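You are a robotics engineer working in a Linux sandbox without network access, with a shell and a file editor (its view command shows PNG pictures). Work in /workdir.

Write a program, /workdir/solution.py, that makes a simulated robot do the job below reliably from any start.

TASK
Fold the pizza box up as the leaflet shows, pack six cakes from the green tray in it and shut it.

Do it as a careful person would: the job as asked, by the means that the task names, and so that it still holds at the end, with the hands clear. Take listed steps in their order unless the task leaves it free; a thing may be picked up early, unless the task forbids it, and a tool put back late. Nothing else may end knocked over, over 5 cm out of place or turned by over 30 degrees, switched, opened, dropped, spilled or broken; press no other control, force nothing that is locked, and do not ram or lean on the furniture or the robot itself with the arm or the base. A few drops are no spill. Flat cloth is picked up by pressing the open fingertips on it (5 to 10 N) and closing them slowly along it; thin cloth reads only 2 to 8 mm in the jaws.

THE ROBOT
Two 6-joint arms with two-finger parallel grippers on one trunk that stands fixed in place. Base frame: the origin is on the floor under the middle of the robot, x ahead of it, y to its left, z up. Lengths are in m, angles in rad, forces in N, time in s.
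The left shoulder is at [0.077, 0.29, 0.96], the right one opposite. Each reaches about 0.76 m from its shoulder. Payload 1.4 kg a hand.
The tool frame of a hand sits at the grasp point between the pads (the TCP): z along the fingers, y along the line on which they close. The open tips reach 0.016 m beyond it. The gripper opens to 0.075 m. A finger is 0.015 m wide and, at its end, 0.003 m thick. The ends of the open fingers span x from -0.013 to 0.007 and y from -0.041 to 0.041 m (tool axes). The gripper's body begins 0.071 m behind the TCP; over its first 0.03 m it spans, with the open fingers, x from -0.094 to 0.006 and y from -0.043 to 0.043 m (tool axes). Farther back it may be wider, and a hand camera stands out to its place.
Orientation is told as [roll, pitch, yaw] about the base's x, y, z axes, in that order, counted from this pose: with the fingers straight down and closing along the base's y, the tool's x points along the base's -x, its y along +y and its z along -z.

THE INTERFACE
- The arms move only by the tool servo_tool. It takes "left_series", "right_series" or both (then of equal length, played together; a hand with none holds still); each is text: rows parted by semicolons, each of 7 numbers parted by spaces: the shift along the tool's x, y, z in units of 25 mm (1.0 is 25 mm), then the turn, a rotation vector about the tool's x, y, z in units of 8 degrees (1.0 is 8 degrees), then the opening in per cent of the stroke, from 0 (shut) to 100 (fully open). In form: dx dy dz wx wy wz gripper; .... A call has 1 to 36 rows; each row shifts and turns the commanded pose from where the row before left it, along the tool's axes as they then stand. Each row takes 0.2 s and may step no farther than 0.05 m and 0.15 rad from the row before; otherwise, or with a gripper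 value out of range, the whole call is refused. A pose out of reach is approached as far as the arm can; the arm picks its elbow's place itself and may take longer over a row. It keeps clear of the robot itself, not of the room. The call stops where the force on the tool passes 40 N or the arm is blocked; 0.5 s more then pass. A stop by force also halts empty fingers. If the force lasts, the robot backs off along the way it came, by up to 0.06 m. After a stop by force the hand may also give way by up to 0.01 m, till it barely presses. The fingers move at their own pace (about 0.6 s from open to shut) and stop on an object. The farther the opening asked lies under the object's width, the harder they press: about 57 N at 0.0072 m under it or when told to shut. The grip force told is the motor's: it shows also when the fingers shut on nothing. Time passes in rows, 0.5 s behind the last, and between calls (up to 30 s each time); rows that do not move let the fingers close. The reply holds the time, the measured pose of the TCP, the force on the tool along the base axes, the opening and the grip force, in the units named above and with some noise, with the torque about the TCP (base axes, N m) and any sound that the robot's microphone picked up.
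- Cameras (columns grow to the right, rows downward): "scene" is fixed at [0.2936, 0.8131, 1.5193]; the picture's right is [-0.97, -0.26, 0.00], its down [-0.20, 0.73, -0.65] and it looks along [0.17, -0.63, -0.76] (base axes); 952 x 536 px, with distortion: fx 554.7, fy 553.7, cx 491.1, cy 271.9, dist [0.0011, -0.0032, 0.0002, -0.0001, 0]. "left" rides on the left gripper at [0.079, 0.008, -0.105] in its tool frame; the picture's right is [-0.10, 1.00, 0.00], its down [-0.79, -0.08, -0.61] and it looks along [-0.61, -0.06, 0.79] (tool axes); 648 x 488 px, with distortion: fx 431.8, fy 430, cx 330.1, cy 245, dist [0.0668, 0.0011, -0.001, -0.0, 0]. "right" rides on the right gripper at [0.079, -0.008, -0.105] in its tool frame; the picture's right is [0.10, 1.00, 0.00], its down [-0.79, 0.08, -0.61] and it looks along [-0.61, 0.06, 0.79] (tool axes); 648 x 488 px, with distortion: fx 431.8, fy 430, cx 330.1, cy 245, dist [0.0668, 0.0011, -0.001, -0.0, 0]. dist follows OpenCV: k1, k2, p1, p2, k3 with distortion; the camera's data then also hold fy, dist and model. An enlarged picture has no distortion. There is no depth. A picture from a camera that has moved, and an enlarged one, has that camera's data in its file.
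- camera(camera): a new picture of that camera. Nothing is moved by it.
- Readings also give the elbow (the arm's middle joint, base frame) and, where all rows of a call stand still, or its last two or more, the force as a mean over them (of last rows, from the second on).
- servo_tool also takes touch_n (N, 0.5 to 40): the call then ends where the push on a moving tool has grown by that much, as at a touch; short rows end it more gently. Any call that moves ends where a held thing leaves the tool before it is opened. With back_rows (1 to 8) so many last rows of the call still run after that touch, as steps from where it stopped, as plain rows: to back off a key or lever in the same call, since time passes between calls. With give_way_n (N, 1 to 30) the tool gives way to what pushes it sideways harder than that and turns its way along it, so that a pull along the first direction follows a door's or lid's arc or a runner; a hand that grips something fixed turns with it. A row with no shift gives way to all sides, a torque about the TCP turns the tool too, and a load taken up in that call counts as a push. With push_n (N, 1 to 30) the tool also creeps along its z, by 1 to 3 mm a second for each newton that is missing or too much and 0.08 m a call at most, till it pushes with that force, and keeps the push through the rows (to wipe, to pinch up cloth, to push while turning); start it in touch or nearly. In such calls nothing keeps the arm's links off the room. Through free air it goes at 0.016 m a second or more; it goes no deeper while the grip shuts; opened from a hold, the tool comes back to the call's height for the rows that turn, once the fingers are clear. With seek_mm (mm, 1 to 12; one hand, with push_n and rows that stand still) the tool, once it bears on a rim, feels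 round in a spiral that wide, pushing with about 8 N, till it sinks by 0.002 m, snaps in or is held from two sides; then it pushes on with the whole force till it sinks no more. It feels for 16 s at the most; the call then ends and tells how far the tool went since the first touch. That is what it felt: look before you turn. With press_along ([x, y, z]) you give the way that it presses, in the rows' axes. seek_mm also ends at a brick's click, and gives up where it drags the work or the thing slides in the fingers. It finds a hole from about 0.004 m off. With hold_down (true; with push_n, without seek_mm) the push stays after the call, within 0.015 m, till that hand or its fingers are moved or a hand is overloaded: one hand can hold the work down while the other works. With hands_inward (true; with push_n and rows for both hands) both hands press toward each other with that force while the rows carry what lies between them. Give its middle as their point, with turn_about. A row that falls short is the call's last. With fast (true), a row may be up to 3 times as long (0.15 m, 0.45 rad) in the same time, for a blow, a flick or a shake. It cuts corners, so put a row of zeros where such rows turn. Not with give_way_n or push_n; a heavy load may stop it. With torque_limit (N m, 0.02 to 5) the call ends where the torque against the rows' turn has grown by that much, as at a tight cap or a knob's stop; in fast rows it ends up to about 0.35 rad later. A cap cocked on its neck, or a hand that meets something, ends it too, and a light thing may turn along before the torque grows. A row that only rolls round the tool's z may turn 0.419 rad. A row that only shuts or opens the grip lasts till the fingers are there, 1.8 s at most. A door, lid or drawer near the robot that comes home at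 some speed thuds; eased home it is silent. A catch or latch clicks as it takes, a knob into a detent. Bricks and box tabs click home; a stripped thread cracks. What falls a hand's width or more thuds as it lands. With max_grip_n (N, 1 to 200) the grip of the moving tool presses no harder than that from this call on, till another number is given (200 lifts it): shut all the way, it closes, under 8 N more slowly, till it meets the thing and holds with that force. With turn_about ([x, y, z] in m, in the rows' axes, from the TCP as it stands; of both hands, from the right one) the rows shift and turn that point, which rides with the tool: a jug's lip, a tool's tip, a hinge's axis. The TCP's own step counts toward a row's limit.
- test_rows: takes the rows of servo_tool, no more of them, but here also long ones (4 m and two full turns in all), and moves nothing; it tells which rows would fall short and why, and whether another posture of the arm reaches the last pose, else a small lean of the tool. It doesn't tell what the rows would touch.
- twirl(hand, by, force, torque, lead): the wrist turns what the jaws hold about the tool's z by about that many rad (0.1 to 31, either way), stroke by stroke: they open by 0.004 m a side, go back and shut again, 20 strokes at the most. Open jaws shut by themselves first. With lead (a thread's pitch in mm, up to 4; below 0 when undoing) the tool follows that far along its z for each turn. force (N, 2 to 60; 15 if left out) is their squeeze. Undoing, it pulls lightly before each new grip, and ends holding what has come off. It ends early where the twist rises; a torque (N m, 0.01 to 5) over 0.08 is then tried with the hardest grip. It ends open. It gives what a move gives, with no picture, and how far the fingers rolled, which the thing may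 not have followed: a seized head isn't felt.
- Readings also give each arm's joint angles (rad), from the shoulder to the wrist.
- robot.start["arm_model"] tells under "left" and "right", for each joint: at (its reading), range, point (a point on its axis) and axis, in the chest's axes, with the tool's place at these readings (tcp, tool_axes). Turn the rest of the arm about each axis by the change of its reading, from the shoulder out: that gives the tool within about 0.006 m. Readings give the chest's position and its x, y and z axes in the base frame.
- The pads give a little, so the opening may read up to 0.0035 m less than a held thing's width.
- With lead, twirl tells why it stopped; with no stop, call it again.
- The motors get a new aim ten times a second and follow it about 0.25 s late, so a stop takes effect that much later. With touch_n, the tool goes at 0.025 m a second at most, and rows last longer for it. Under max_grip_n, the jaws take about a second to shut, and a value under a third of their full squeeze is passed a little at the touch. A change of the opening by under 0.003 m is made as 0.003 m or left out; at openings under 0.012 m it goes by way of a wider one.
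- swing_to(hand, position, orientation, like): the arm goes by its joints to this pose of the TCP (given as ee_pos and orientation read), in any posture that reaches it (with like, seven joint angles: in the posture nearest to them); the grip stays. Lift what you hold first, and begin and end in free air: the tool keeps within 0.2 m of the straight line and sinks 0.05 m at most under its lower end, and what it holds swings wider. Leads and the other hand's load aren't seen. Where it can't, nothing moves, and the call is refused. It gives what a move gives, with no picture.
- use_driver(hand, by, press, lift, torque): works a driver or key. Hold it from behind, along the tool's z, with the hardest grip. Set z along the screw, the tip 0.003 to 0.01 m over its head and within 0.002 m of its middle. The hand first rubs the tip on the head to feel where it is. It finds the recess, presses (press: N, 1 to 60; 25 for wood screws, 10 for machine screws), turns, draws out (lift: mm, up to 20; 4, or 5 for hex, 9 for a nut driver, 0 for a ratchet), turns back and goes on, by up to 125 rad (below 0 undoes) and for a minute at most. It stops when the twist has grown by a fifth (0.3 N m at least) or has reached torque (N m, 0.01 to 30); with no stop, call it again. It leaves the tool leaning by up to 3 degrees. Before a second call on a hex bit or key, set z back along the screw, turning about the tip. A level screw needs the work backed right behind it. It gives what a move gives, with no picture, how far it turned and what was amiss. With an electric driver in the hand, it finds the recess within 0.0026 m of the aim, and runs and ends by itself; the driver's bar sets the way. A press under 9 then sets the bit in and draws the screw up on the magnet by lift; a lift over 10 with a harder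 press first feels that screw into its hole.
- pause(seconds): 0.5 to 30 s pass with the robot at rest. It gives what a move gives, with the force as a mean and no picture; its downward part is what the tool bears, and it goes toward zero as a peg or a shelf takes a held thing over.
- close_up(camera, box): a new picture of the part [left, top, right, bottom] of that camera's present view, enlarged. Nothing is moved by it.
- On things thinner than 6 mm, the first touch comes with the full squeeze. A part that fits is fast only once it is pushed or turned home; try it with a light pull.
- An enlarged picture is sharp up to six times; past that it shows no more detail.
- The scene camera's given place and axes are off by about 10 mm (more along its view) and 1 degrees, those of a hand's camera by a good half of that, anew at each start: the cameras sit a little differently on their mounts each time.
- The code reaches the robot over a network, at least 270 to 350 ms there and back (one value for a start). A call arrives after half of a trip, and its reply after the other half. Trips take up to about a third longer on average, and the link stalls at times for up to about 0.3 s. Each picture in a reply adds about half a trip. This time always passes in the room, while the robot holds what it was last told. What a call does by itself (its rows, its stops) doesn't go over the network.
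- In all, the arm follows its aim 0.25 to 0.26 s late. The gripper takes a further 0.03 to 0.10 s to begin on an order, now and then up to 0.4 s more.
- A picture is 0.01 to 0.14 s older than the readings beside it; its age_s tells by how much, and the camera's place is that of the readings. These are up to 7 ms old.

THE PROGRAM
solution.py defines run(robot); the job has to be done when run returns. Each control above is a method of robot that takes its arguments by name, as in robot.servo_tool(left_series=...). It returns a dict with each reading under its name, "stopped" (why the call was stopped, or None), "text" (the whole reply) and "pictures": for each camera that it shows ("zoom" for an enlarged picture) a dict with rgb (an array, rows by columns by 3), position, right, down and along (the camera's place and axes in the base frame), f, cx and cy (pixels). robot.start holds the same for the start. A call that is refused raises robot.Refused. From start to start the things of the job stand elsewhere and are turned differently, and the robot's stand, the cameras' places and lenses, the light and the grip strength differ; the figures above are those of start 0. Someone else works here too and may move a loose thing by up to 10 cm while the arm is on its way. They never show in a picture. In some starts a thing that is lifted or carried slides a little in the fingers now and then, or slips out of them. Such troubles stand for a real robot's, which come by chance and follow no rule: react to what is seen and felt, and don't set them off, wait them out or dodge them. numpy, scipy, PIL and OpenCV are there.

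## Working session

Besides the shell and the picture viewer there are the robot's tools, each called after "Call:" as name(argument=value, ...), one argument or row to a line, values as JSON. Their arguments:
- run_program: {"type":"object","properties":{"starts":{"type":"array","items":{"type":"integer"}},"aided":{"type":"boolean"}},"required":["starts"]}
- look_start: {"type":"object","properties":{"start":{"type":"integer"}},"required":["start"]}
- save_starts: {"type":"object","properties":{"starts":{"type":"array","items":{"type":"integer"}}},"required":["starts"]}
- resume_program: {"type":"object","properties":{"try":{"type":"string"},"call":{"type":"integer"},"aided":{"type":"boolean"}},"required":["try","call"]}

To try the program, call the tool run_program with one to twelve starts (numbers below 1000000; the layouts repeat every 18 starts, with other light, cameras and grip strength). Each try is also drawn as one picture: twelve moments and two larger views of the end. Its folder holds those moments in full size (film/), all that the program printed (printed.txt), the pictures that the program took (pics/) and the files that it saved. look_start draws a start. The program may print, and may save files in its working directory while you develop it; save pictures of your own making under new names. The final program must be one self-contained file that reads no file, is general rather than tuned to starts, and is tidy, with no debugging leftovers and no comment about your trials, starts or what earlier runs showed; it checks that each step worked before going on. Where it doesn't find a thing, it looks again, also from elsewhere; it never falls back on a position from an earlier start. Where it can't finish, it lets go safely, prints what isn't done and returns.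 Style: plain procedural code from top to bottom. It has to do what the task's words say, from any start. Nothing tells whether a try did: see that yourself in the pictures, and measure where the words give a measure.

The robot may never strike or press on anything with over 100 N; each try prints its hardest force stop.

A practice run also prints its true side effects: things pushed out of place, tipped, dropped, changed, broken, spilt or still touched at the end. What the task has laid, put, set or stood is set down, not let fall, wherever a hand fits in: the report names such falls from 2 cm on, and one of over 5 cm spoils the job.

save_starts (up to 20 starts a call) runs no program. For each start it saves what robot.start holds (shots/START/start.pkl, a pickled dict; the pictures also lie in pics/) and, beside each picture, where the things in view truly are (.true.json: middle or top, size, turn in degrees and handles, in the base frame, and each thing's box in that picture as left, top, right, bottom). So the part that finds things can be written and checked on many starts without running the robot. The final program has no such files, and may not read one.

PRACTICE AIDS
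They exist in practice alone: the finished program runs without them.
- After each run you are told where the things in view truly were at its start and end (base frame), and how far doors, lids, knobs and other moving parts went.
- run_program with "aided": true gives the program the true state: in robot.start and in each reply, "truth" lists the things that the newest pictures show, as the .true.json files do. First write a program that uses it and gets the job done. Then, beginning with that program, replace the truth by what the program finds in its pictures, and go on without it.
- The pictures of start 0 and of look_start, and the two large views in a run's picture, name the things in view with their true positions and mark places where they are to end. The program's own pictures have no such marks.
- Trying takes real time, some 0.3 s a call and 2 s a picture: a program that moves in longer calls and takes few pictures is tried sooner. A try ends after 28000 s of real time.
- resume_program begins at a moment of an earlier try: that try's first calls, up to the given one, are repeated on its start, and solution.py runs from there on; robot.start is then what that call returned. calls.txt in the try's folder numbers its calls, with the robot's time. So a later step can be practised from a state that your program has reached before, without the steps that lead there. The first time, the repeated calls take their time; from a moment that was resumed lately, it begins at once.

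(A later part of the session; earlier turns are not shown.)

```bash
cd /workdir && cat dev/see.py dev/see2.py
```

```text
ARM_DOUBT = np.array([0.015, 0.018, 0.014, 0.04, 0.04, 0.04, 0.008, 0.006, 0.006, 0.004, 0.004, 0.007, 0.008, 0.008, 0.008])
SAG = np.array([(0, 0, 0), (0.005, 0.003, 0.001), (0, 0.01, 0.003), (0, 0, 0.016), (0, 0, 0), (0, 0, 0)])
NUDGE = 0.25 * ARM_DOUBT * (np.arange(15) < 9) + 1e-6
WOBBLE = np.array([0.001, 0.001, 0.001, 0.005, 0.005, 0.005])
BOX_DOUBT = np.array([0.05, 0.05, 0.3])
PALE = np.float32([-0.5, 1.0, 0.5])
CUBE = np.array([(x, y, z) for x in (-1, 1) for y in (-1, 1) for z in (-1, 1)])
FINGER = np.array([(0.006, -0.001, 0.001), (0.006, 0.004, 0.001), (-0.012, 0.004, 0.001), (-0.012, -0.001, 0.001), (0.008, -0.003, -0.076),
                   (0.008, 0.027, -0.076), (-0.085, -0.003, -0.072), (-0.085, 0.02, -0.072), (0.008, 0.027, -0.065)])
FINGER_ENDS = np.array([(0.005, -0.0395, 0.0), (0.005, 0.0395, 0.0)])
FINGER_OUTLINES = [[(-50, 62), (-38, 48), (-6, 2), (0, 0), (6, 2), (12, 24), (13, 64)], [(-4, 66), (-8, 24), (-6, 3), (0, 0), (7, 3), (45, 51), (60, 64)]]


def read_pose(reply, hand):
    R = Rotation.from_euler('xyz', reply[hand + '_orientation']).as_matrix() @ DOWN
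    return np.array(reply[hand + '_ee_pos']) + R @ TIP, R


def joint_errors(hand, q):
    """How far the joints stand from their readings: by their offsets, and sagging under the arm's weight."""
    return X[hand][:6] + SAG @ np.sin(np.cumsum(q[1:4]) - [0, 0.2405, 0])


def true_pose(hand, tip, R):
    q = joints(hand, tip, R)[0]
    tip, R = chain(hand, q + joint_errors(hand, q))[:2]
    return tip + X[hand][6:9], R


def blot(view, points):
    hull = cv2.convexHull(np.clip(project(view, points), -9999, 9999).astype(np.int32))
    cv2.fillPoly(view['open'], [hull], 0)
    cv2.polylines(view['open'], [hull], True, 0, 16)


def view_of(name, picture, reply):
    """A picture with what is needed to place its camera, the logarithms of its colours, and where it is free of the robot."""
    view = dict(picture, name=name, axes=np.array([picture['right'], picture['down'], picture['along']], float).T)
    view['logs'] = np.log(cv2.GaussianBlur(np.asarray(picture['rgb'], np.float32), (0, 0), 1.0) + 5)
    view['open'] = np.zeros(view['logs'].shape[:2], np.float32)
    view['open'][4:410 if name in HANDS else -4, 4:-4] = 1
    if name in HANDS:
        view['tool'] = read_pose(reply, name)
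    eye, axes = lens(view)
    for hand in HANDS:
        tip, R = true_pose(hand, *read_pose(reply, hand))
        for sign in (-1, 1):
            blot(view, tip + ((FINGER + [0, reply[hand + '_grip_width'] / 2, 0]) * [1, sign, 1]) @ R.T)
        for *centre, radius in spheres(hand, (tip, R, reply[hand + '_grip_width']))[10:] if hand != name else []:
            if unit(centre - eye) @ axes[:, 2] > 0.55:
                blot(view, centre + CUBE * radius)
    return view


def lens(view):
    """Place and axes of a view's camera under the present estimates."""
    position, axes = np.array(view['position'], float), view['axes']
    seat = X[view['name']][-6:] + X['wobble'] if view['name'] in HANDS else X['wobble']
    position, axes = position + axes @ seat[:3], axes @ turned(seat[3:])
    if view['name'] in HANDS:
        tip, R = true_pose(view['name'], *view['tool'])
        change = R @ view['tool'][1].T
        position, axes = tip + change @ (position - view['tool'][0]), change @ axes
    return position, axes


def project(view, points):
    position, axes = lens(view)
    q = (points - position) @ axes
    xy = q[..., :2] / np.maximum(q[..., 2:], 0.01)
    k = view.get('dist', (0, 0))
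    r2 = np.minimum((xy ** 2).sum(-1, keepdims=True), 2.0)
    return xy * (1 + k[0] * r2 + k[1] * r2 ** 2) * [view['f'], view.get('fy', view['f'])] + [view['cx'], view['cy']]


def sample(image, pixels):
    flat = np.clip(pixels, -9999, 9999).reshape(-1, pixels.shape[-2], 2).astype(np.float32)
    return cv2.remap(image, flat, None, cv2.INTER_LINEAR, borderMode=cv2.BORDER_REPLICATE).reshape(pixels.shape[:-1] + image.shape[2:])


def visible_rim(view, panels=NAMES):
    """Those points on the cut edges and bent creases of these panels that the camera sees: their places in the blank, their panels,
    their pixels, the normals there, and whether they lie flat on the table."""
    eye = lens(view)[0]
    turns, shifts = frames = panel_frames()
    eyes = np.einsum('nji,nj->ni', turns, eye - shifts)
    sharp = np.array([True] + [angle_of(name) > 25 for name in NAMES[1:]])
    keep = np.array([name in panels for name in NAMES])[RIM_PANEL] & sharp[RIM_HINGE]
    points, inward, panel = RIM[keep], RIM_INWARD[keep], RIM_PANEL[keep]
    points[:, 2] += np.sign(eyes[panel, 2] - HALF_CARD) * HALF_CARD
    world = placed(points, panel, frames)
    pixels = project(view, world)
    seen = sample(view['open'], pixels[None])[0] > 0.5
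    for k in np.flatnonzero(~np.isclose(turns[:, 2, 2], 1, atol=0.002) | (shifts[:, 2] > TABLE + 0.01)):
        local = (world - shifts[k]) @ turns[k]
        part = (HALF_CARD - local[:, 2]) / (eyes[k, 2] - local[:, 2] + 1e-9)
        seen &= ~((panel != k) & (part > 0) & (part < 1) & inside(OUTLINES[k], local + part[:, None] * (eyes[k] - local)))
    along, across = (project(view, placed(points + way * 0.001, panel, frames)) - pixels for way in (np.cross(inward, UP), inward))
    length = np.linalg.norm(along, axis=1, keepdims=True) + 1e-9
    normal = along[:, ::-1] * [-1, 1] / length * np.sign(along[:, :1] * across[:, 1:] - along[:, 1:] * across[:, :1])
    seen &= length[:, 0] * np.linalg.norm(world - eye, axis=1) > 0.00045 * view['f']
    flat = (world[:, 2] < TABLE + 0.005) & (RIM_HINGE[keep] == 0)
    return [column[seen] for column in (points, panel, pixels, normal, flat)]


def edge_strength(view, pixels, normal, flat, offsets):
    """How clearly the picture has an edge at these offsets along each normal, from 0 to 1. Flat card is mostly paler than the table."""
    places, along = pixels[:, None] + normal[:, None] * offsets[:, None], normal[:, None, ::-1] * [-2, 2]
    step = sum(side * sample(view['logs'], places + side * 1.5 * normal[:, None] + k * along) for k in (-1, 0, 1) for side in (-1, 1)) / 3
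    step = np.maximum(step @ PALE * flat[:, None], np.linalg.norm(step, axis=2) * np.where(flat, 0.45, 0.6)[:, None])
    return step / (step + 0.12) * sample(view['open'], places)


def match(view, reach):
    """Pairs the visible rim points with the picture's edges within reach (pixels)."""
    points, panel, pixels, normal, flat = visible_rim(view)
    if not len(points):
        return view, points, panel, pixels, normal, 0
    offsets = np.arange(-reach, reach + 0.1, 0.5)
    strength = edge_strength(view, pixels, normal, flat, offsets)
    best = (strength * np.exp(-0.5 * (offsets / reach) ** 2 * ((reach > 4) | ~flat[:, None]))).argmax(1)
    good = (strength[np.arange(len(best)), best] > 0.28) & (best > 0) & (best < len(offsets) - 1)
    return view, points[good], panel[good], (pixels + normal * offsets[best][:, None])[good], normal[good], len(points)


def misfit(pairs):
    frames = panel_frames()
    return np.concatenate([[]] + [((project(view, placed(points, panel, frames)) - pixels) * normal).sum(1) for view, points, panel, pixels, normal, _ in pairs])


def solve(pairs, priors, scale=1.5, ends=()):
    """Adjusts the estimates named in priors (name: (expected value, doubt)) to the paired points and the ends of the fingers."""
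    centre, doubt = (np.concatenate([np.broadcast_to(prior[k], X[name].shape) for name, prior in priors.items()]) for k in (0, 1))
    cuts = np.cumsum([len(X[name]) for name in priors])[:-1]

    def residual(x):
        X.update(zip(priors, np.split(centre + x * doubt, cuts)))
        error = misfit(pairs) / scale
        return np.concatenate([0.5 * np.sign(error) * np.sqrt(np.log1p(error ** 2)), x, finger_misfit(ends)])

    residual(least_squares(residual, (np.concatenate([X[name] for name in priors]) - centre) / doubt, max_nfev=12, xtol=1e-4).x)


def refine(views, doubts, reaches=(12, 7, 4, 3)):
    priors = {name: (X[name].copy(), doubt) for name, doubt in doubts.items()}
    for reach in reaches:
        solve([match(view, reach) for view in views], priors, max(1.2, reach / 3))


def support(*views):
    """What part of the rim points in view lie on edges of the pictures; toward a half where there are few."""
    pairs = [match(view, 3) for view in views]
    return ((abs(misfit(pairs)) < 2).sum() + 10) / (sum(pair[-1] for pair in pairs) + 20)


def edge_field(view, blur):
    """For each pixel, the doubled direction of the edges near it, and the slope toward pale."""
    slopes = np.gradient(view['logs'], axis=(1, 0))
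    xx, yy, xy = ((a * b).sum(2) for a, b in (slopes[:1] * 2, slopes[1:] * 2, slopes))
    lines = np.dstack([xx - yy, 2 * xy]) * (view['open'] / (xx + yy + 0.03 ** 2))[..., None]
    field = cv2.GaussianBlur(np.dstack([lines * 0.06, *(slope @ PALE * view['open'] for slope in slopes)]), (0, 0), blur) * np.float32(2.5 * blur)
    return field / (np.linalg.norm(field.reshape(*field.shape[:2], 2, 2), axis=3).repeat(2, 2) + 0.2)


def search_box(view, shift, turn, step):
    """Puts the box where its rim fits the picture best, within this shift and turn."""
    points, panel, _, normal, flat = (column[::2] for column in visible_rim(dict(view, open=np.ones_like(view['open']))))
    centre = box_frame()[0]
    world = placed(points, panel) - centre
    field = edge_field(view, np.clip(0.4 * step * view['f'] / np.linalg.norm(lens(view)[0] - centre), 1.5, 8))
    steps = np.arange(-round(shift / step), round(shift / step) + 1) * step
    shifts = np.stack(np.meshgrid(steps, steps, [0.0]), -1).reshape(-1, 3)
    best = -np.inf
    for angle in np.arange(-round(turn / step / 4), round(turn / step / 4) + 1) * step * 4:
        a = np.arctan2(normal[:, 1], normal[:, 0]) - angle
        pattern = np.c_[np.cos(2 * a), np.sin(2 * a), 0.5 * flat * np.cos(a), 0.5 * flat * np.sin(a)]
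        score = np.einsum('snk,nk->s', sample(field, project(view, centre + world @ turned(UP * angle).T + shifts[:, None])), pattern)
        if score.max() > best:
            best, change = score.max(), [*shifts[score.argmax()][:2], angle]
    X['box'] = X['box'] + change


def finger_pixels(hand, views):
    """Where the ends of the open fingers are in that hand's pictures."""
    slopes = [np.sqrt(sum((d ** 2).sum(2) for d in np.gradient(view['logs'], axis=(0, 1)))) for view in views]
    edges = sum(slope / (slope + 0.05) for slope in slopes).astype(np.float32)
    tip, R = true_pose(hand, *views[0]['tool'])
    sign = 1 if hand == 'left' else -1
    found = []
    for outline, (x, y) in zip(FINGER_OUTLINES[::sign], project(views[0], tip + FINGER_ENDS @ R.T).astype(int)):
        pattern = cv2.polylines(np.zeros((141, 141), np.float32), [np.int32(np.multiply(outline, [sign, 1]) + 70)], False, 1, 2)
        score = cv2.filter2D(edges, -1, pattern - cv2.GaussianBlur(pattern, (0, 0), 3))[y - 60:y + 61, x - 60:x + 61]
        found.append(np.add(cv2.minMaxLoc(score)[3], [x - 60, y - 60]))
    return np.array(found)


def finger_misfit(ends):
    """How far the ends of the fingers, given as (view, pixels) for each hand, are seen from where they should be."""
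    poses = ((view, pixels, *true_pose(view['name'], *view['tool'])) for view, pixels in ends)
    return np.ravel([project(view, tip + FINGER_ENDS @ R.T) - pixels for view, pixels, tip, R in poses]) / 1.5


def calibrate(hand, replies, pairs, ends):
    """Adds an arm's pictures of its fingers and of the box to the evidence and solves for the arms' errors and the box's place.
    Returns the views, if they agree with the result."""
    views = [view_of(hand, reply['pictures'][hand], reply) for reply in replies]
    ends.append((views[0], finger_pixels(hand, views)))
    solve([], {hand: (0, ARM_DOUBT)}, ends=ends[-1:])
    views = [view_of(hand, reply['pictures'][hand], reply) for reply in replies]
    own, priors = [], {hand: (0, ARM_DOUBT), **({} if pairs else {'box': (X['box'], BOX_DOUBT)})}
    for view in views:
        box, arm = X['box'], X[hand]
        for pitch, swing in itertools.product((0, 0.05, -0.05, 0.1, -0.1), (0, 0.06, -0.06)) if not own else [(0, 0)]:
            X[hand] = arm + pitch * np.eye(15)[3] + swing * np.eye(15)[4]
            search_box(view, 0.05 if not own else 0.03, 0.16, 0.005)
            refine([view], {'box': BOX_DOUBT, 'wobble': WOBBLE * 10}, (16, 10, 6, 3))
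            found = [match(view, 3)] if support(view) > 0.68 else []
            X['box'], X[hand], X['wobble'] = box, arm, np.zeros(6)
            if found:
                own += found
                solve(own, priors, 20, ends[-1:])
                break
    pairs += own
    solve(pairs, {'box': (X['box'], BOX_DOUBT), **{view['name']: (0, ARM_DOUBT) for view, _ in ends}}, 3, ends)
    note('calibrated', hand, len(replies), len(own), round(np.mean(abs(misfit(own)) < 5), 2), np.round(X[hand] * 1000))  #D
    return views if own and np.mean(abs(misfit(own)) < 5) * len(own) > 0.65 * len(views) else []


def agreement(views, panels, slack):
    """How well these panels' outlines lie on edges of the pictures, give or take some pixels."""
    total = 0.0
    for view in views:
        _, _, pixels, normal, flat = visible_rim(view, panels)
        if len(pixels):
            total += (edge_strength(view, pixels, normal, flat, np.arange(-slack, slack + 0.1, 1.5)).max(1) - 0.3 - 0.012 * slack).sum()
    return total


def search_angle(views, name):
    """Sets a hinge to the angle at which the pictures agree best with its panel and those that it carries."""
    panels = [other for other in NAMES if name in lineage(other)]
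    outline = PANELS[name][1]
    span = np.ptp(np.vstack([PANELS[other][1] for other in panels]) @ cross(UP, unit(outline[1] - outline[0])))
    scores = {}
    for angle in np.arange(-15 if name.endswith('ear') else 0, 126, np.degrees(0.004 / span)):
        believe(name, angle)
        scores[angle] = agreement(views, panels, 3)
    believe(name, max(scores, key=scores.get))


def fit(views, hinges, doubt):
    """Adjusts the box's place, these hinges and, a little, the arms that took the views."""
    X.update({view['name']: S['calibrated', view['name']] for view in views})
    refine(views, {'box': doubt, **{view['name']: NUDGE for view in views}, **dict.fromkeys(hinges, 10.0)}, (10, 6, 3))


def locate(views, hinges, guesses):
    """Finds the box in these views, near where it was or else farther off, and measures these hinges, starting from each guess
    at further ones. True if it was found."""
    before, fits = dict(X), []
    for search, view in itertools.product([(0.024, 0.12, 0.004), (0.14, 0.7, 0.007)], views):
        for guess in guesses:
            X.update(before, **{name: np.array([angle], float) for name, angle in guess.items()})
            search_box(view, *search)
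            for name in hinges:
                search_angle(views, name)
            fit(views, [*hinges, *guess], BOX_DOUBT)
            fits.append((support(*views), dict(X)))
        part, estimates = max(fits, key=lambda option: option[0])
        if part > (0.7 if len(fits) < len(views) * len(guesses) else 0.58):
            break
    X.update(estimates if part > 0.42 else before)
    note('locate', hinges, np.round([part for part, _ in fits], 2))  #D
    return part > 0.42


CELL = 0.002
GRID = np.stack(np.meshgrid(np.arange(0.1, 0.9, CELL), np.arange(-0.6, 0.75, CELL), [TABLE]), -1)[:, :, 0]


def from_above(view, height):
    """A picture's colours and where it is free of the robot, drawn over a grid at this height above the table."""
    pixels = project(view, GRID + UP * height)
    return sample(view['logs'], pixels), sample(view['open'], pixels)


def ring_mean(image, inner, outer):
    radius = np.hypot(*np.mgrid[-outer:outer + 1, -outer:outer + 1])
    ring = np.float32((radius >= inner) & (radius <= outer))
    return cv2.filter2D(image, -1, ring / ring.sum())


def cakes_in(view):
    """Where cakes stand: each has an orange bar in the middle of a pale disc."""
    logs, free = from_above(view, 0.031)
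    orange = logs[..., 0] - logs[..., 2]
    pale = ring_mean(orange, 6.5, 9)
    spread = np.sqrt(np.maximum(ring_mean(orange ** 2, 6.5, 9) - pale ** 2, 0))
    score = (ring_mean(orange, 0, 2) - pale - 2 * spread) * (ring_mean(free, 0, 7) > 0.95) * (S['clear'] > 0.015) * (GRID[..., 1] > -0.48)
    cakes = []
    for i, j in np.argwhere((score > 0.3) & (score == cv2.dilate(score, np.ones((15, 15))))):
        patch = np.s_[max(i - 7, 0):i + 8, max(j - 7, 0):j + 8]
        bar = orange[patch] > (orange[i, j] + pale[i, j]) / 2
        cakes.append(GRID[patch][bar].mean(0) + UP * 0.0035)
    return cakes


def table_map(view):
    """The table from above: its colours against those of the flat blank, where the blank is, and where the picture shows it."""
    logs, free = from_above(view, 0.0)
    logs, free = cv2.blur(logs, (3, 3)), free > 0.5
    local = ((GRID - box_frame()[0]) @ box_frame()[1]).reshape(-1, 3)
    card = np.any([inside(outline, local) for outline in OUTLINES], 0).reshape(free.shape)
    return logs - np.median(logs[card & free], 0), card, free


def find_leaflet(view):
    """Maps how far each place on the table is from the white leaflet behind the blank."""
    logs, card, free = table_map(view)
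    red, green, blue = np.moveaxis(logs, 2, 0)
    white = (blue - red > 0.15) & (blue > -0.1) & (green - red < 0.3) & free & ~card & (GRID[..., 0] > X['box'][0] + 0.1) & (GRID[..., 1] > -0.33)
    patches = cv2.findContours(cv2.morphologyEx(np.uint8(white), cv2.MORPH_CLOSE, np.ones((5, 5))), cv2.RETR_EXTERNAL, cv2.CHAIN_APPROX_SIMPLE)[0]
    if patches:
        region = cv2.fillPoly(np.zeros(white.shape, np.uint8), [cv2.convexHull(max(patches, key=cv2.contourArea))], 1)
        S['clear'] = (cv2.distanceTransform(1 - region, cv2.DIST_L2, 5) - cv2.distanceTransform(region, cv2.DIST_L2, 5)) * CELL


def find_box(view):
    """Searches a picture of the table for the box; True if it is there."""
    X['box'] = np.array([0.44, 0.18, 0.0])
    search_box(view, 0.24, 0.9, 0.008)
    refine([view], {'box': BOX_DOUBT, 'wobble': WOBBLE * 8}, (7, 4, 3))
    found = support(view) > 0.8
    X['wobble'] = np.zeros(6)
    return found


def find_edge(views):
    """Finds how far ahead the table begins: its wood is warmer in colour than the floor and the robot."""
    beside, table, seen = abs(GRID[..., 1] - X['box'][1]) < 0.2, 1.0, 1.0
    for logs, card, free in map(table_map, views):
        table = table + (((logs[..., 0] - logs[..., 2] > -0.1) | card) & free & beside).sum(0)
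        seen = seen + (free & beside).sum(0)
    S['edge'] = GRID[0, (table < 0.5 * seen) & (GRID[0, :, 0] < X['box'][0] - 0.13), 0].max(initial=0.1)
```

```bash
cd /workdir && cat dev/act.py dev/dbg.py dev/mock.py dev/scan.py dev/ed.py
```

```text
GAZE = unit([-0.36, 0.0, 0.93])
EYE = np.array([0.079, 0.0, -0.121])
OPEN = 0.075
SHOTS = {'left': [(0, -0.09, 0, 0, 15), (0.06, -0.06, -85, 0, 25), (-0.06, 0.04, -85, 0, -15), (0, 0.11, 0, 30, 0), (0, 0.06, 0, -30, 0),
                  (0.06, 0.2, 85, 0, 25), (-0.06, 0.1, 85, 0, -15), (0, 0.26, 0, 0, 0)],
         'right': [(0, -0.12, 0, 0, 15), (-0.06, -0.09, -70, 0, 10), (-0.06, -0.04, 70, 0, 10), (0, -0.04, 0, 25, 10), (0, -0.06, 0, -25, 10),
                   (-0.04, -0.12, 0, 0, -15), (0, 0.04, 0, 0, 25)]}
PARK = {'left': np.array([0.24, 0.5, 0.98]), 'right': np.array([0.26, -0.42, 0.94])}


def facing(x):
    """Axes of an upright tool whose x points this way."""
    return np.array([unit(x), cross(-UP, unit(x)), -UP]).T


def outward(hand, point):
    return unit((point - SHOULDER[hand]) * [1, 1, 0])


def best(options):
    """The option with the highest merit, which comes first in each. On a further try a near rival may win."""
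    if not (options := list(options)):
        raise Trouble('no arm reaches there')
    return max(options, key=lambda option: option[0] + 0.003 * S['tries'] * np.random.randn())


def margin(hand, *poses):
    return min(readings(hand, aim)[1] for aim in poses)


def eased(hand, aim, pivot=None, limit=60):
    """The pose, leaned toward the shoulder about its tip or a pivot as far as the arm needs to reach it."""
    pivot = aim[0] if pivot is None else pivot
    turns = (rot(cross(outward(hand, aim[0]), UP), lean) for lean in range(0, limit + 1, 2))
    poses = ((pivot + T @ (aim[0] - pivot), T @ aim[1], *aim[2:]) for T in turns)
    return next((p for p in poses if margin(hand, p) > 0.05), aim)


def viewing(hand, point, R, distance=0.3):
    return eased(hand, pose(point - R @ (EYE + GAZE * distance), R, OPEN), point)


def other(hand):
    return HANDS[hand == 'left']


def raised(hand, aim, height):
    return eased(hand, pose([*aim[0][:2], max(aim[0][2], TABLE + height)], aim[1], aim[2]))


def parked(hand):
    return pose(PARK[hand], facing(-outward(hand, PARK[hand])), S['aim', hand][2])


def route(hand, aim):
    """A way through free air to this pose, and the room that it leaves beyond what is needed."""
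    start, rest, frames = pose(*S['aim', hand][:3]), taken(other(hand), S['aim', other(hand)]), panel_frames()

    def room(p):
        balls, told = spheres(hand, p), claimed(hand, p)
        return np.array([apart(told, rest) - 0.04, off_card(balls, frames) - 0.025, min(off_room(balls), off_room(told)) - 0.015,
                         (balls[:, 2] - balls[:, 3]).min() - TABLE - 0.05, margin(hand, p) * 0.1])

    excused = np.minimum(np.minimum(room(start), room(aim)) - 0.003, 0)
    best = -np.inf, None
    for stops in [[]] + [[raised(hand, p, height) for p in (start, aim)] for height in (0.15, 0.22, 0.3)] + [
            [raised(hand, start, height), parked(hand), raised(hand, aim, height)] for height in (0.1, 0.3)]:
        q = [joints(hand, *p[:2])[0] for p in [start, *stops, aim]]
        way = [pose(*chain(hand, a + (b - a) * k)[:2], aim[2]) for a, b in zip(q, q[1:])
               for k in np.linspace(0, 1, 2 + int(np.linalg.norm((b - a) * [1.3, 1.3, 1, 1, 1, 1]) / 0.13))[1:]]
        best = max(best, (min((room(p) - excused).min() for p in way), way), key=lambda option: option[0])
        if best[0] >= 0:
            break
    return best[::-1]


def park(hand):
    S['trim', hand] = np.zeros(3)
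    go(hand, *route(hand, parked(hand))[0], step=0.045, turn=0.145)


def make_room(hand, aim, needed=False):
    """Parks the other arm if it is idle and in the way of this pose."""
    idle = S['aim', other(hand)]
    if not idle[3].any() and (needed or apart(claimed(hand, aim), claimed(other(hand), idle)) < 0.033):
        park(other(hand))


def travel(hand, aim, *then, **options):
    """Goes to a pose through free air, and on through further poses in straight lines."""
    make_room(hand, aim, route(hand, aim)[1] < 0)
    way, room = route(hand, aim)
    S['trim', hand] = np.zeros(3)
    if room < -0.005: note('TIGHT route', hand, round(room * 1000))  #D
    go(hand, *way, *then, step=0.045, turn=0.145, **options)


def picture(name):
    reply = {**S['reply'], **S['robot'].camera(camera=name)}
    logpic(name, reply)  #D
    if name in HANDS:
        take_stock(name, reply)
    return reply


def snap(name):
    reply = picture(name)
    return view_of(name, reply['pictures'][name], reply)


def overview(hand, point, back, distance):
    """A picture of this point from above, taken from as far aside as an arm that holds the box asks for."""
    out, rest = outward(hand, point), S['aim', other(hand)]
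    aims = [viewing(hand, point + [0, aside, 0], rot(out, -300 * aside) @ rot(cross(out, UP), back) @ facing(-out), distance) for aside in (0, 0.03, 0.06, 0.09, 0.12)]
    travel(hand, max(aims, key=lambda aim: min(apart(taken(hand, aim), taken(other(hand), rest)), 0.05) * rest[3].any()), wait=1)
    return snap(hand)


def survey(hand, pairs, ends):
    """Calibrates an arm from pictures of the flat blank."""
    replies = []
    for u, v, roll, sideways, back in SHOTS[hand]:
        point = on_box(u, v)
        out = outward(hand, point)
        aims = (viewing(hand, point, rot(out, sideways * k) @ rot(cross(out, UP), 5 + (back - 5) * k) @ rot(UP, roll) @ facing(-out)) for k in (1, 0.6, 0.2))
        if aim := next((aim for aim in aims if leeway(hand, aim) > 0.02 and margin(hand, aim) > 0.03), None):
            travel(hand, aim, wait=1)
            replies.append(picture(hand))
    views = calibrate(hand, replies, pairs, ends)
    for hand in HANDS:
        S['calibrated', hand], S['aim', hand] = X[hand], pose(*measured(hand), OPEN)
    return views


def get_bearings():
    """Finds the blank, the leaflet and the table's edge, and calibrates both arms."""
    pictures = [view_of(name, S['reply']['pictures'][name], S['reply']) for name in ('scene', 'left')]
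    for y in (0.2, 0.05, 0.35):
        if any(map(find_box, pictures)):
            S['left end'] = max(0.63, X['box'][1] + 0.47)
            find_leaflet(pictures[0])
            pairs, ends = [], []
            if (views := survey('left', pairs, ends)) and survey('right', pairs, ends):
                park('right')
                park('left')
                if MOCK: return mock_bearings()  #D
                find_edge(views)
                scene = snap('scene')
                refine([scene], {'wobble': WOBBLE * 8}, (20, 12, 6, 3))
                if support(scene) > 0.7:
                    find_leaflet(scene)
                X['wobble'] = np.zeros(6)
                bearings_info()  #D
                return
        park('right')
        view = overview('left', np.array([0.4, y, TABLE]), 10, 0.42)
        park('left')
        pictures = [snap('scene'), view]
    raise Trouble('the flat box was not found')


def inspect(*hinges, hands=HANDS[::-1], guesses=({},)):
    """Looks at the box from above, finds it anew and measures these hinges."""
    for back, distance in (15, 0.36), (0, 0.44), (30, 0.4):
        middle = placed(RIM, RIM_PANEL)[np.isin(RIM_PANEL, [0, *map(NAMES.index, hinges)])].mean(0)
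        views = [overview(hand, middle - 0.02 * outward(hand, middle), back, distance) for hand in hands]
        if MOCK: return  #D
        found = locate(views, hinges, guesses)
        found = compare(hinges, found)  #D
        X.update({hand: S['calibrated', hand] for hand in hands})
        if found:
            return
    raise Trouble('the box was lost from sight')


def look(*hands):
    """A last look from just over the work."""
    if MOCK: return  #D
    views = [snap(hand) for hand in hands]
    fit(views, [], np.array([0.003, 0.003, 0.02]))
    if look_info(views): return  #D
    if support(*views) < 0.42:
        raise Trouble('the box is not where it was')


def note_cakes(view):
    """Brings the list of cakes up to date where this view shows the table."""
    found = cakes_in(view)
    if MOCK: return mock_cakes(view)  #D
    cakes_info(view, found)  #D
    for cake in S['cakes']:
        shown = sample(view['open'], project(view, cake + CUBE[None] * [0.02, 0.02, 0] + UP * 0.028)).all()
        if not shown and all(np.linalg.norm(cake - fresh) > 0.04 for fresh in found):
            found.append(cake)
    S['cakes'] = found


def find_cakes():
    """Looks over the table to the right of the box, and farther round, till six cakes are known."""
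    for shift in (0, 0), (0, 0), (-0.09, 0), (0.07, -0.08), (0.07, 0.1), (-0.05, -0.14), (-0.05, 0.18):
        loose = [cake for cake in S['cakes'] if np.linalg.norm(cake - on_box(0, 0)) > 0.13]
        middle = np.mean(loose, 0) if loose else np.array([0.42, max(X['box'][1] - 0.36, -0.25), TABLE])
        point = np.clip(middle + [*shift, 0], [0.3, -0.35, 0], [0.6, 0.2, 1])
        note_cakes(overview('right', point, 10, 0.4))
        if len(S['cakes']) == 6:
            return
    raise Trouble('six cakes were not found')


import sys, pickle, copy, time, traceback
LOG, PICS, FLAGS, MOCK, AID = [], [], [], False, True
T0 = time.time()
np.set_printoptions(suppress=True, linewidth=250)
def note(*a):
    s = ' '.join(str(x) for x in a)
    if MOCK: return print(s)
    open('dbg.txt', 'a').write(s + '\n')
    if s.startswith(('TROUBLE', 'OVERRIDE', 'AGAIN')): FLAGS.append(s[:60])
def dump():
    if not MOCK: pickle.dump(dict(LOG=LOG, PICS=PICS, clear=S['clear'].astype(np.float16)), open('log.pkl', 'wb'))
def state():
    return copy.deepcopy(({k: v for k, v in S.items() if k not in ('robot', 'reply', 'clear')}, X))
def stage(what, tried):
    note('=== %s try %d t=%.0f call %d real %.0f cpu %.0f' % (what, tried, S['reply']['time'], S.get('calls', 0), time.time() - T0, time.process_time()))
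    if tried and 'cakes' not in what: note('AGAIN', what)
    LOG.append(({k: v for k, v in S['reply'].items() if k != 'pictures'} | {'stage': what, 'call': S.get('calls', 0)}, *state())); dump()
    if S['reply']['time'] > S.get('limit', 2600): raise SystemError('too long')
def log():
    r = S['reply']
    extra = [l for l in r['text'].split('\n') if not l.startswith(('time', 'left_', 'right_', 'chest', 'left joints', 'right joints', 'stops so far', 'hardest press')) or 'stopped' in l]
    if ''.join(extra): note('  >>', ' '.join(extra)[:260])
    LOG.append(({k: v for k, v in r.items() if k not in ('pictures', 'truth')} | {'call': -S.get('calls', 0), 'aims': [S['aim', h] for h in HANDS], 'sent': [S['sent', h] for h in HANDS], 'X': dict(X)}, None, None))
def logpic(name, r):
    if 'truth' in r: S['reply'] = dict(S['reply'], truth=r['truth']); S.setdefault('T', {}).update(truth())
    f = sys._getframe(); by = {}
    while f: by[f.f_code.co_name] = {k: f.f_locals[k] for k in ('hinges', 'guesses') if k in f.f_locals}; f = f.f_back
    PICS.append((name, {k: v for k, v in r.items() if k != 'pictures'} | {'call': S.get('calls', 0), 'by': by}, *state()))
class Counted:
    def __init__(s, robot): s.robot, s.start = robot, robot.start
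    def __getattr__(s, name):
        def call(**k):
            S['calls'] = S.get('calls', 0) + 1
            return getattr(s.robot, name)(**k)
        return call
def truth():
    return {t['name'].replace('pizza box ', '').replace('left', 'near').replace('right', 'far').replace('lid wing', 'wing'): t for t in S['reply'].get('truth', []) if t['name'] != 'cake'}
def true_box():
    b = S['T']['pizza box']; return np.array([*b['centre'][:2], (np.radians(b['yaw']) + 1.57) % np.pi - 1.57])
def ab(n): return ''.join(w[0] for w in n.split()).upper()
def show(tag='', hands=()):
    if MOCK: return
    T = truth(); r = S['reply']; s = '%s t=%.0f' % (tag, r['time'])
    if 'pizza box' in T:
        b = T['pizza box']; b = '%.0f,%.0f,%.0f/%s' % (*np.multiply(b['centre'][:2], 1000), b['yaw'], b['tilt'])
        if b != S.get('shownbox'): s += ' box ' + b
        S['shownbox'] = b
    s += ' ' + ' '.join('%s=%.0f' % (ab(n), t['now']) for n, t in T.items() if 'now' in t and abs(t['now'] - S.get('shown' + n, 0)) > 1.4 and not S.update({'shown' + n: t['now']}))
    for h in hands:
        p, R = measured(h); o, B = box_frame(); a = S['aim', h]
        s += ' | %s d%s r%s F%s g%.0f' % (np.round(B.T @ (p - o) * 1000).astype(int), np.round(B.T @ (p - a[0]) * 1000).astype(int), np.round(B.T @ Rotation.from_matrix(R @ a[1].T).as_rotvec(degrees=True)).astype(int), np.round(B.T @ r[h + '_wrist_force']).astype(int), r[h + '_grip_width'] * 1000)
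    note(s)
def peep(tag, hand):
    if not MOCK: picture(hand); show(tag, HANDS)
def info(tag, hand, plane, which=1):
    if MOCK: return
    F = S['reply'][hand + '_wrist_force']
    show('%s %s F%s' % (tag, np.round(fingertip(hand, plane, which) * 1000).astype(int), np.round(np.array([plane[1], UP]) @ F).astype(int)))
def bearings_info():
    if 'T' in S: S['gauge'] = (X['box'] - true_box()) * [1, 1, 0]
    note('bearings box', np.round(X['box'] * [1000, 1000, 57.3]), 'edge %.3f' % S['edge'], 'gauge', np.round(S.get('gauge', np.zeros(3)) * 1000))
def box_error(): return np.round((X['box'] - S['gauge'] - true_box()) * [1000, 1000, 57.3], 1)
def compare(hinges, found):
    if 'gauge' not in S:
        note('  seen', np.round(X['box'] * [1000, 1000, 57.3]), ' '.join('%s %.0f' % (ab(n), angle_of(n)) for n in hinges)); return found
    e = box_error(); T = S['T']
    note('  seen', np.round(X['box'] * [1000, 1000, 57.3]), 'err', e, ' '.join('%s %.0f/%.0f' % (ab(n), angle_of(n), T[n]['now']) for n in NAMES[1:] if n in T and (n in hinges or abs(angle_of(n) - T[n]['now']) > 5)))
    if AID:
        if not found or (abs(e) > [12, 12, 4]).any(): note('OVERRIDE box', found); X['box'] = true_box() + S['gauge']
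        for n in hinges:
            if n in T and abs(angle_of(n) - T[n]['now']) > 8: note('OVERRIDE', n); believe(n, T[n]['now'])
    return found or AID
def look_info(views):
    e = box_error() if 'gauge' in S else np.zeros(3)
    note('  look %.2f' % support(*views), [len(visible_rim(v)[0]) for v in views], 'err', e, *(np.round((measured(v['name'])[0] - supposing_arm(v['name'])) * 1000, 1) for v in views))
    if AID and 'gauge' in S and support(*views) < 0.42 and (abs(e) < [10, 10, 3]).all(): note('OVERRIDE look'); return True
def supposing_arm(h):
    now = X[h]; X[h] = S['calibrated', h]; p = measured(h)[0]; X[h] = now; return p
def cakes_info(view, found):
    T = [np.array(t['centre']) + S['gauge'] for t in S['reply'].get('truth', []) if t['name'] == 'cake' and 'gauge' in S]
    note('  cakes', len(found), 'of', len(T), [tuple(int(x) for x in np.round((c - min(T, key=lambda t: np.linalg.norm(t - c)))[:2] * 1000)) for c in found if T],
         'in', [tuple(int(x) for x in np.round(box_frame()[1].T @ (c - on_box(0, 0)) * 1000))[:2] for c in found if np.linalg.norm(c - on_box(0, 0)) < 0.12])
def resume(robot, run, call):
    D = pickle.load(open('/workdir/runs/%s/log.pkl' % run, 'rb'))
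    r, St, Xs = [l for l in D['LOG'] if l[0].get('call') == call][0]
    S.update(St); X.update(Xs); S['clear'] = D['clear'].astype(np.float32); S['robot'], S['reply'] = Counted(robot), robot.start
    note('resumed', r['stage'], r['time'], robot.start['time'])
WORST = {}
def check(paths):
    if not MOCK: return
    n = max(len(p) for p in paths.values()); P = {h: paths.get(h, [S['aim', h]] * n)[:36] for h in HANDS}
    where = '<'.join([f.name for f in traceback.extract_stack()[::-1] if f.name not in ('check', 'play', 'go', '<lambda>', '<module>', 'achieve', 'run', 'job', 'fold', '<listcomp>')][:2])
    def flag(kind, value, limit):
        if value < limit: note('  !%s %.0f' % (kind, value * 1000), where)
    flag('CLOSE', min(apart(claimed('left', a), claimed('right', b)) for a, b in zip(P['left'], P['right'])), 0.028)
    flag('NEAR', min(apart(spheres('left', a), spheres('right', b)) for a, b in zip(P['left'], P['right'])), 0.02)
    for h in paths:
        B = [spheres(h, a) for a in P[h]]
        flag('REACH ' + h, min(readings(h, a)[1] for a in P[h]), 0.01)
        flag('LOW ' + h, min((C[14:, 2] - C[14:, 3]).min() for C in B) - TABLE, 0.02)
        flag('ROOM ' + h, min(leeway(h, a) for a in P[h]), 0.008)
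        if ('travel' in where or 'park' in where) and not P[h][-1][3].any(): flag('CARD ' + h, min(off_card(C) for C in B), 0.005)
        if len(S['cakes']) and 'cake' not in where: flag('CAKE ' + h, min(apart(C, np.array([(*c[:2], c[2] + 0.012, 0.026) for c in S['cakes']])) for C in B), 0.005)
def plan_info(hand, how, aim, poses, merit):
    h = other(hand); busy = np.vstack([claimed(hand, p) for p in poses])
    hw = [x if isinstance(x, str) else round(float(x), 3) for x in how if not isinstance(x, (dict, tuple, np.ndarray))]
    note('plan %.2f' % merit, hand, hw, 'room%.0f/%.0f' % (min(leeway(hand, p) for p in poses) * 1000, leeway(h, aim) * 1000), 'm%.2f' % margin(hand, *poses), '| hold', np.round(box_frame()[1].T @ (aim[0] - on_box(0, 0)) * 1000).astype(int)[:2], 'lean%.0f' % np.degrees(np.arccos(-aim[1][2, 2])), 'm%.2f' % margin(h, aim), 'apart%.0f' % (apart(claimed(h, aim), busy) * 1000), 'card%.0f' % (off_card(spheres(h, aim)[2:]) * 1000), 'F%.0f' % aim[3][2])
def mock_bearings():
    S['edge'] = S['mock edge']
def mock_cakes(view):
    S['cakes'] = list(S['mock cakes'])
"""dry run with perfect arms and no vision: python3 dev/mock.py 'starts' -> /tmp/mock/START.txt, prints the flags"""
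import sys,pickle,os,io,contextlib,numpy as np,cv2,re
from scipy.spatial.transform import Rotation as Ro
from multiprocessing import Pool
EDGE=[.23,.35,.19,.24,.28,.29,.25,.19,.165,.23,.24,.18,.22,.19,.18,.28,.24,.19]
TRAY={12:(.4,-.15,0),0:(.457,-.142,24),1:(.545,-.171,-91),2:(.351,-.259,-146),4:(.494,-.113,-58),7:(.43,-.146,-135),8:(.351,-.077,121),9:(.459,-.293,-116),11:(.378,-.109,-70),14:(.427,-.163,89),15:(.525,-.057,-9),16:(.462,-.143,-174),17:(.386,-.189,103)}
SRC=open('/workdir/solution.py').read()
class Robot:
    class Refused(Exception): pass
    def __init__(s,k,G):
        s.G=G; s.start=pickle.load(open(f'/workdir/shots/{k}/start.pkl','rb')); s.start.pop('truth',None); s.r={k:v for k,v in s.start.items() if k!='pictures'}; s.r.update(text='',stopped=None); s.t=0; s.n=0; s.pics=0
    def servo_tool(s,**k):
        s.n+=1; G=s.G
        for h in G['HANDS']:
            if h+'_series' in k:
                tip,R=G['read_pose'](s.r,h); p=tip-R@G['TIP']; rows=k[h+'_series'].split(';'); assert len(rows)<=36
                for row in rows:
                    x=np.array(row.split(),float); assert np.isfinite(x).all(); p=p+R@x[:3]*.025; R=R@G['turned'](np.radians(x[3:6]*8))
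                s.r=dict(s.r,**{h+'_ee_pos':list(p),h+'_orientation':list(Ro.from_matrix(R@G['DOWN'].T).as_euler('xyz')),h+'_grip_width':x[6]*.00075})
        s.t+=len(rows)*.2+.9; s.r['time']=s.t; return dict(s.r,pictures={})
    def camera(s,camera): s.pics+=1; s.t+=.6; return dict(text='',stopped=None,pictures={camera:s.start['pictures'][camera]})
    def pause(s,seconds): s.t+=seconds; return dict(s.r,pictures={})
def world(k):
    import json,glob
    G={'__name__':'sol'}; exec(compile(SRC,'solution.py','exec'),G); G['MOCK']=True; S=G['S']
    real=G['measured']; G['measured']=lambda h: (S['aim',h][0]+G['FLEX']*S['aim',h][3][:3],S['aim',h][1]) if ('aim',h) in S else real(h)
    S['mock edge']=EDGE[k]; C=[]; tray=dict(centre=TRAY[k][:2],yaw=TRAY[k][2]) if k in TRAY else None
    for f in glob.glob(f'/workdir/shots/{k}/pics/*.true.json'):
        for t in (lambda j:j if isinstance(j,list) else j['things'])(json.load(open(f))):
            if t['name']=='green tray': tray=t
    a=np.radians(tray['yaw']); S['mock cakes']=[np.array([*tray['centre'][:2],.744])+G['turned']([0,0,a])@[u,v,0] for u in (-.0395,.0395) for v in (-.079,0,.079)]
    G['snap']=lambda n:G['picture'](n); G['cakes_in']=lambda v:[]; G['calibrate']=lambda *a:[None]; G['take_stock']=lambda *a:0
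    return G,Robot(k,G)
def one(k):
    G,r=world(k); out=io.StringIO()
    with contextlib.redirect_stdout(out):
        try: G['run'](r)
        except Exception: import traceback; print('  !CRASH',traceback.format_exc()[-600:].replace('\n',' / '))
    os.makedirs('/tmp/mock',exist_ok=True); t=out.getvalue(); open(f'/tmp/mock/{k}.txt','w').write(t)
    res=[]; st=''; W={}
    for l in t.split('\n'):
        if l.startswith('==='): st=re.sub(r' try.*|folding the |=== ','',l)[:22]
        m=re.match(r'  !(\D+) (-?\d+) (.*)',l)
        if m and 'CRASH' not in l: key=st,m[1],m[3].split('<')[0]; W[key]=min(W.get(key,999),int(m[2]))
        elif l.startswith('plan ') and 0!=float(l.split()[1])<(.0 if 'ear' in st or 'wing' in st or 'flap' in st else .2): W[st,l[:10],'']=''
        elif l.startswith(('TROUBLE','  !','TIGHT')): W[st,l[:700],'']=''
    return '%d t=%.0f calls %d pics %d: '%(k,r.t,r.n,r.pics)+'; '.join('%s: %s %s %s'%(a,b.replace('right','r').replace('left','l'),v,c) for (a,b,c),v in W.items())
if __name__=='__main__':
    with Pool(2) as P:
        for s in P.imap(one,eval('['+sys.argv[1]+']')): print(s,flush=True)
"""python3 dev/scan.py LAYOUT 'xs' 'ys' 'yaws' steps: merit of each step's plan by box place, with the place's own room"""
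import sys,itertools,io,contextlib; sys.path.insert(0,'/workdir/dev')
import numpy as np, mock
from multiprocessing import Pool
class Done(Exception): pass
k=int(sys.argv[1]); G,r=mock.world(k); S,X=G['S'],G['X']
with contextlib.redirect_stdout(io.StringIO()):
    G['begin'](r); G['get_bearings']()
S['tray']=np.array(S['mock cakes'])
def plan_info(hand,how,aim,poses,merit): raise Done(merit,hand[0],G['margin'](hand,*poses),[x for x in how if isinstance(x,(int,float))])
G['plan_info']=plan_info
N,F='near','far'
ST={'bn':({},lambda:G['break_side'](N)),'bf':({},lambda:G['break_side'](F)),'sn':({'near side':9,'far side':9},lambda:G['fold_side'](N)),'sf':({'near side':87,'far side':9},lambda:G['fold_side'](F))}
A={'near side':87,'far side':87}
ST['en']=(dict(A),lambda:G['fold_front_ear'](N)); A['near front ear']=82; ST['ef']=(dict(A),lambda:G['fold_front_ear'](F)); A['far front ear']=82
ST['tb']=(dict(A),lambda:G['tip_base']('front wall')); A['front wall']=8; ST['rf']=(dict(A),G['raise_front']); A['front wall']=44; ST['ro']=(dict(A),G['roll_front'])
def be(u):
    works=G['tab_works'](('far' if u>0 else 'near')+' back ear',(u*.127,.118),[G['rot'](G['UP'],-u*t)@[-u,0,0] for t in (12,0,-12)],156,[0])
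    G['get_ready'](works,[(x,-.077,.055) for x in (-.08,-.04,.04,.08)]+[(x,-.04) for x in (-.06,.06)])
A.update({n:90 for n in ('front wall','wall top','inner wall')}); ST['kn']=(dict(A),lambda:be(-1)); A['near back ear']=90; ST['kf']=(dict(A),lambda:be(1)); A['far back ear']=90; ST['li']=(dict(A),G['raise_lid'])
def one(p):
    out=[]
    for s in sys.argv[5].split(','):
        for n in G['NAMES'][1:]: G['believe'](n,ST[s][0].get(n,0))
        X['box']=np.array([p[0],p[1],np.radians(p[2])])
        if not out:
            pts=G['placed'](G['RIM'],G['RIM_PANEL']); room=min(G['off_room'](np.c_[pts,np.zeros(len(pts))]),G['cdist'](pts[:,:2],S['tray'][:,:2]).min()-.06)
            if room<float(sys.argv[6] if len(sys.argv)>6 else .005): return
        try: ST[s][1]()
        except Done as d: m,h,mg,how=d.args; out.append('%s %5.2f %s%3d'%(s,m,h,how[2] if len(how)>2 and s not in('en','ef','kn','kf') else 0))
        except G['Trouble']: out.append('%s  none     '%s)
    return '%.2f %.2f %3d room%3.0f | '%(*p,room*1000)+' | '.join(out)
with Pool(2) as P:
    for l in P.imap(one,list(itertools.product(*[eval('['+a+']') for a in sys.argv[2:5]]))):
        if l: print(l,flush=True)
def sub(f,a,b,n=1):
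    f='/workdir/dev/'+f; s=open(f).read(); assert s.count(a)>=1,(f,a); open(f,'w').write(s.replace(a,b) if n==0 else s.replace(a,b,n))
def block(f,start,end,new):
    f='/workdir/dev/'+f; s=open(f).read(); a=s.index(start); b=s.index(end,a+1) if end else len(s); open(f,'w').write(s[:a]+new+s[b:])
```

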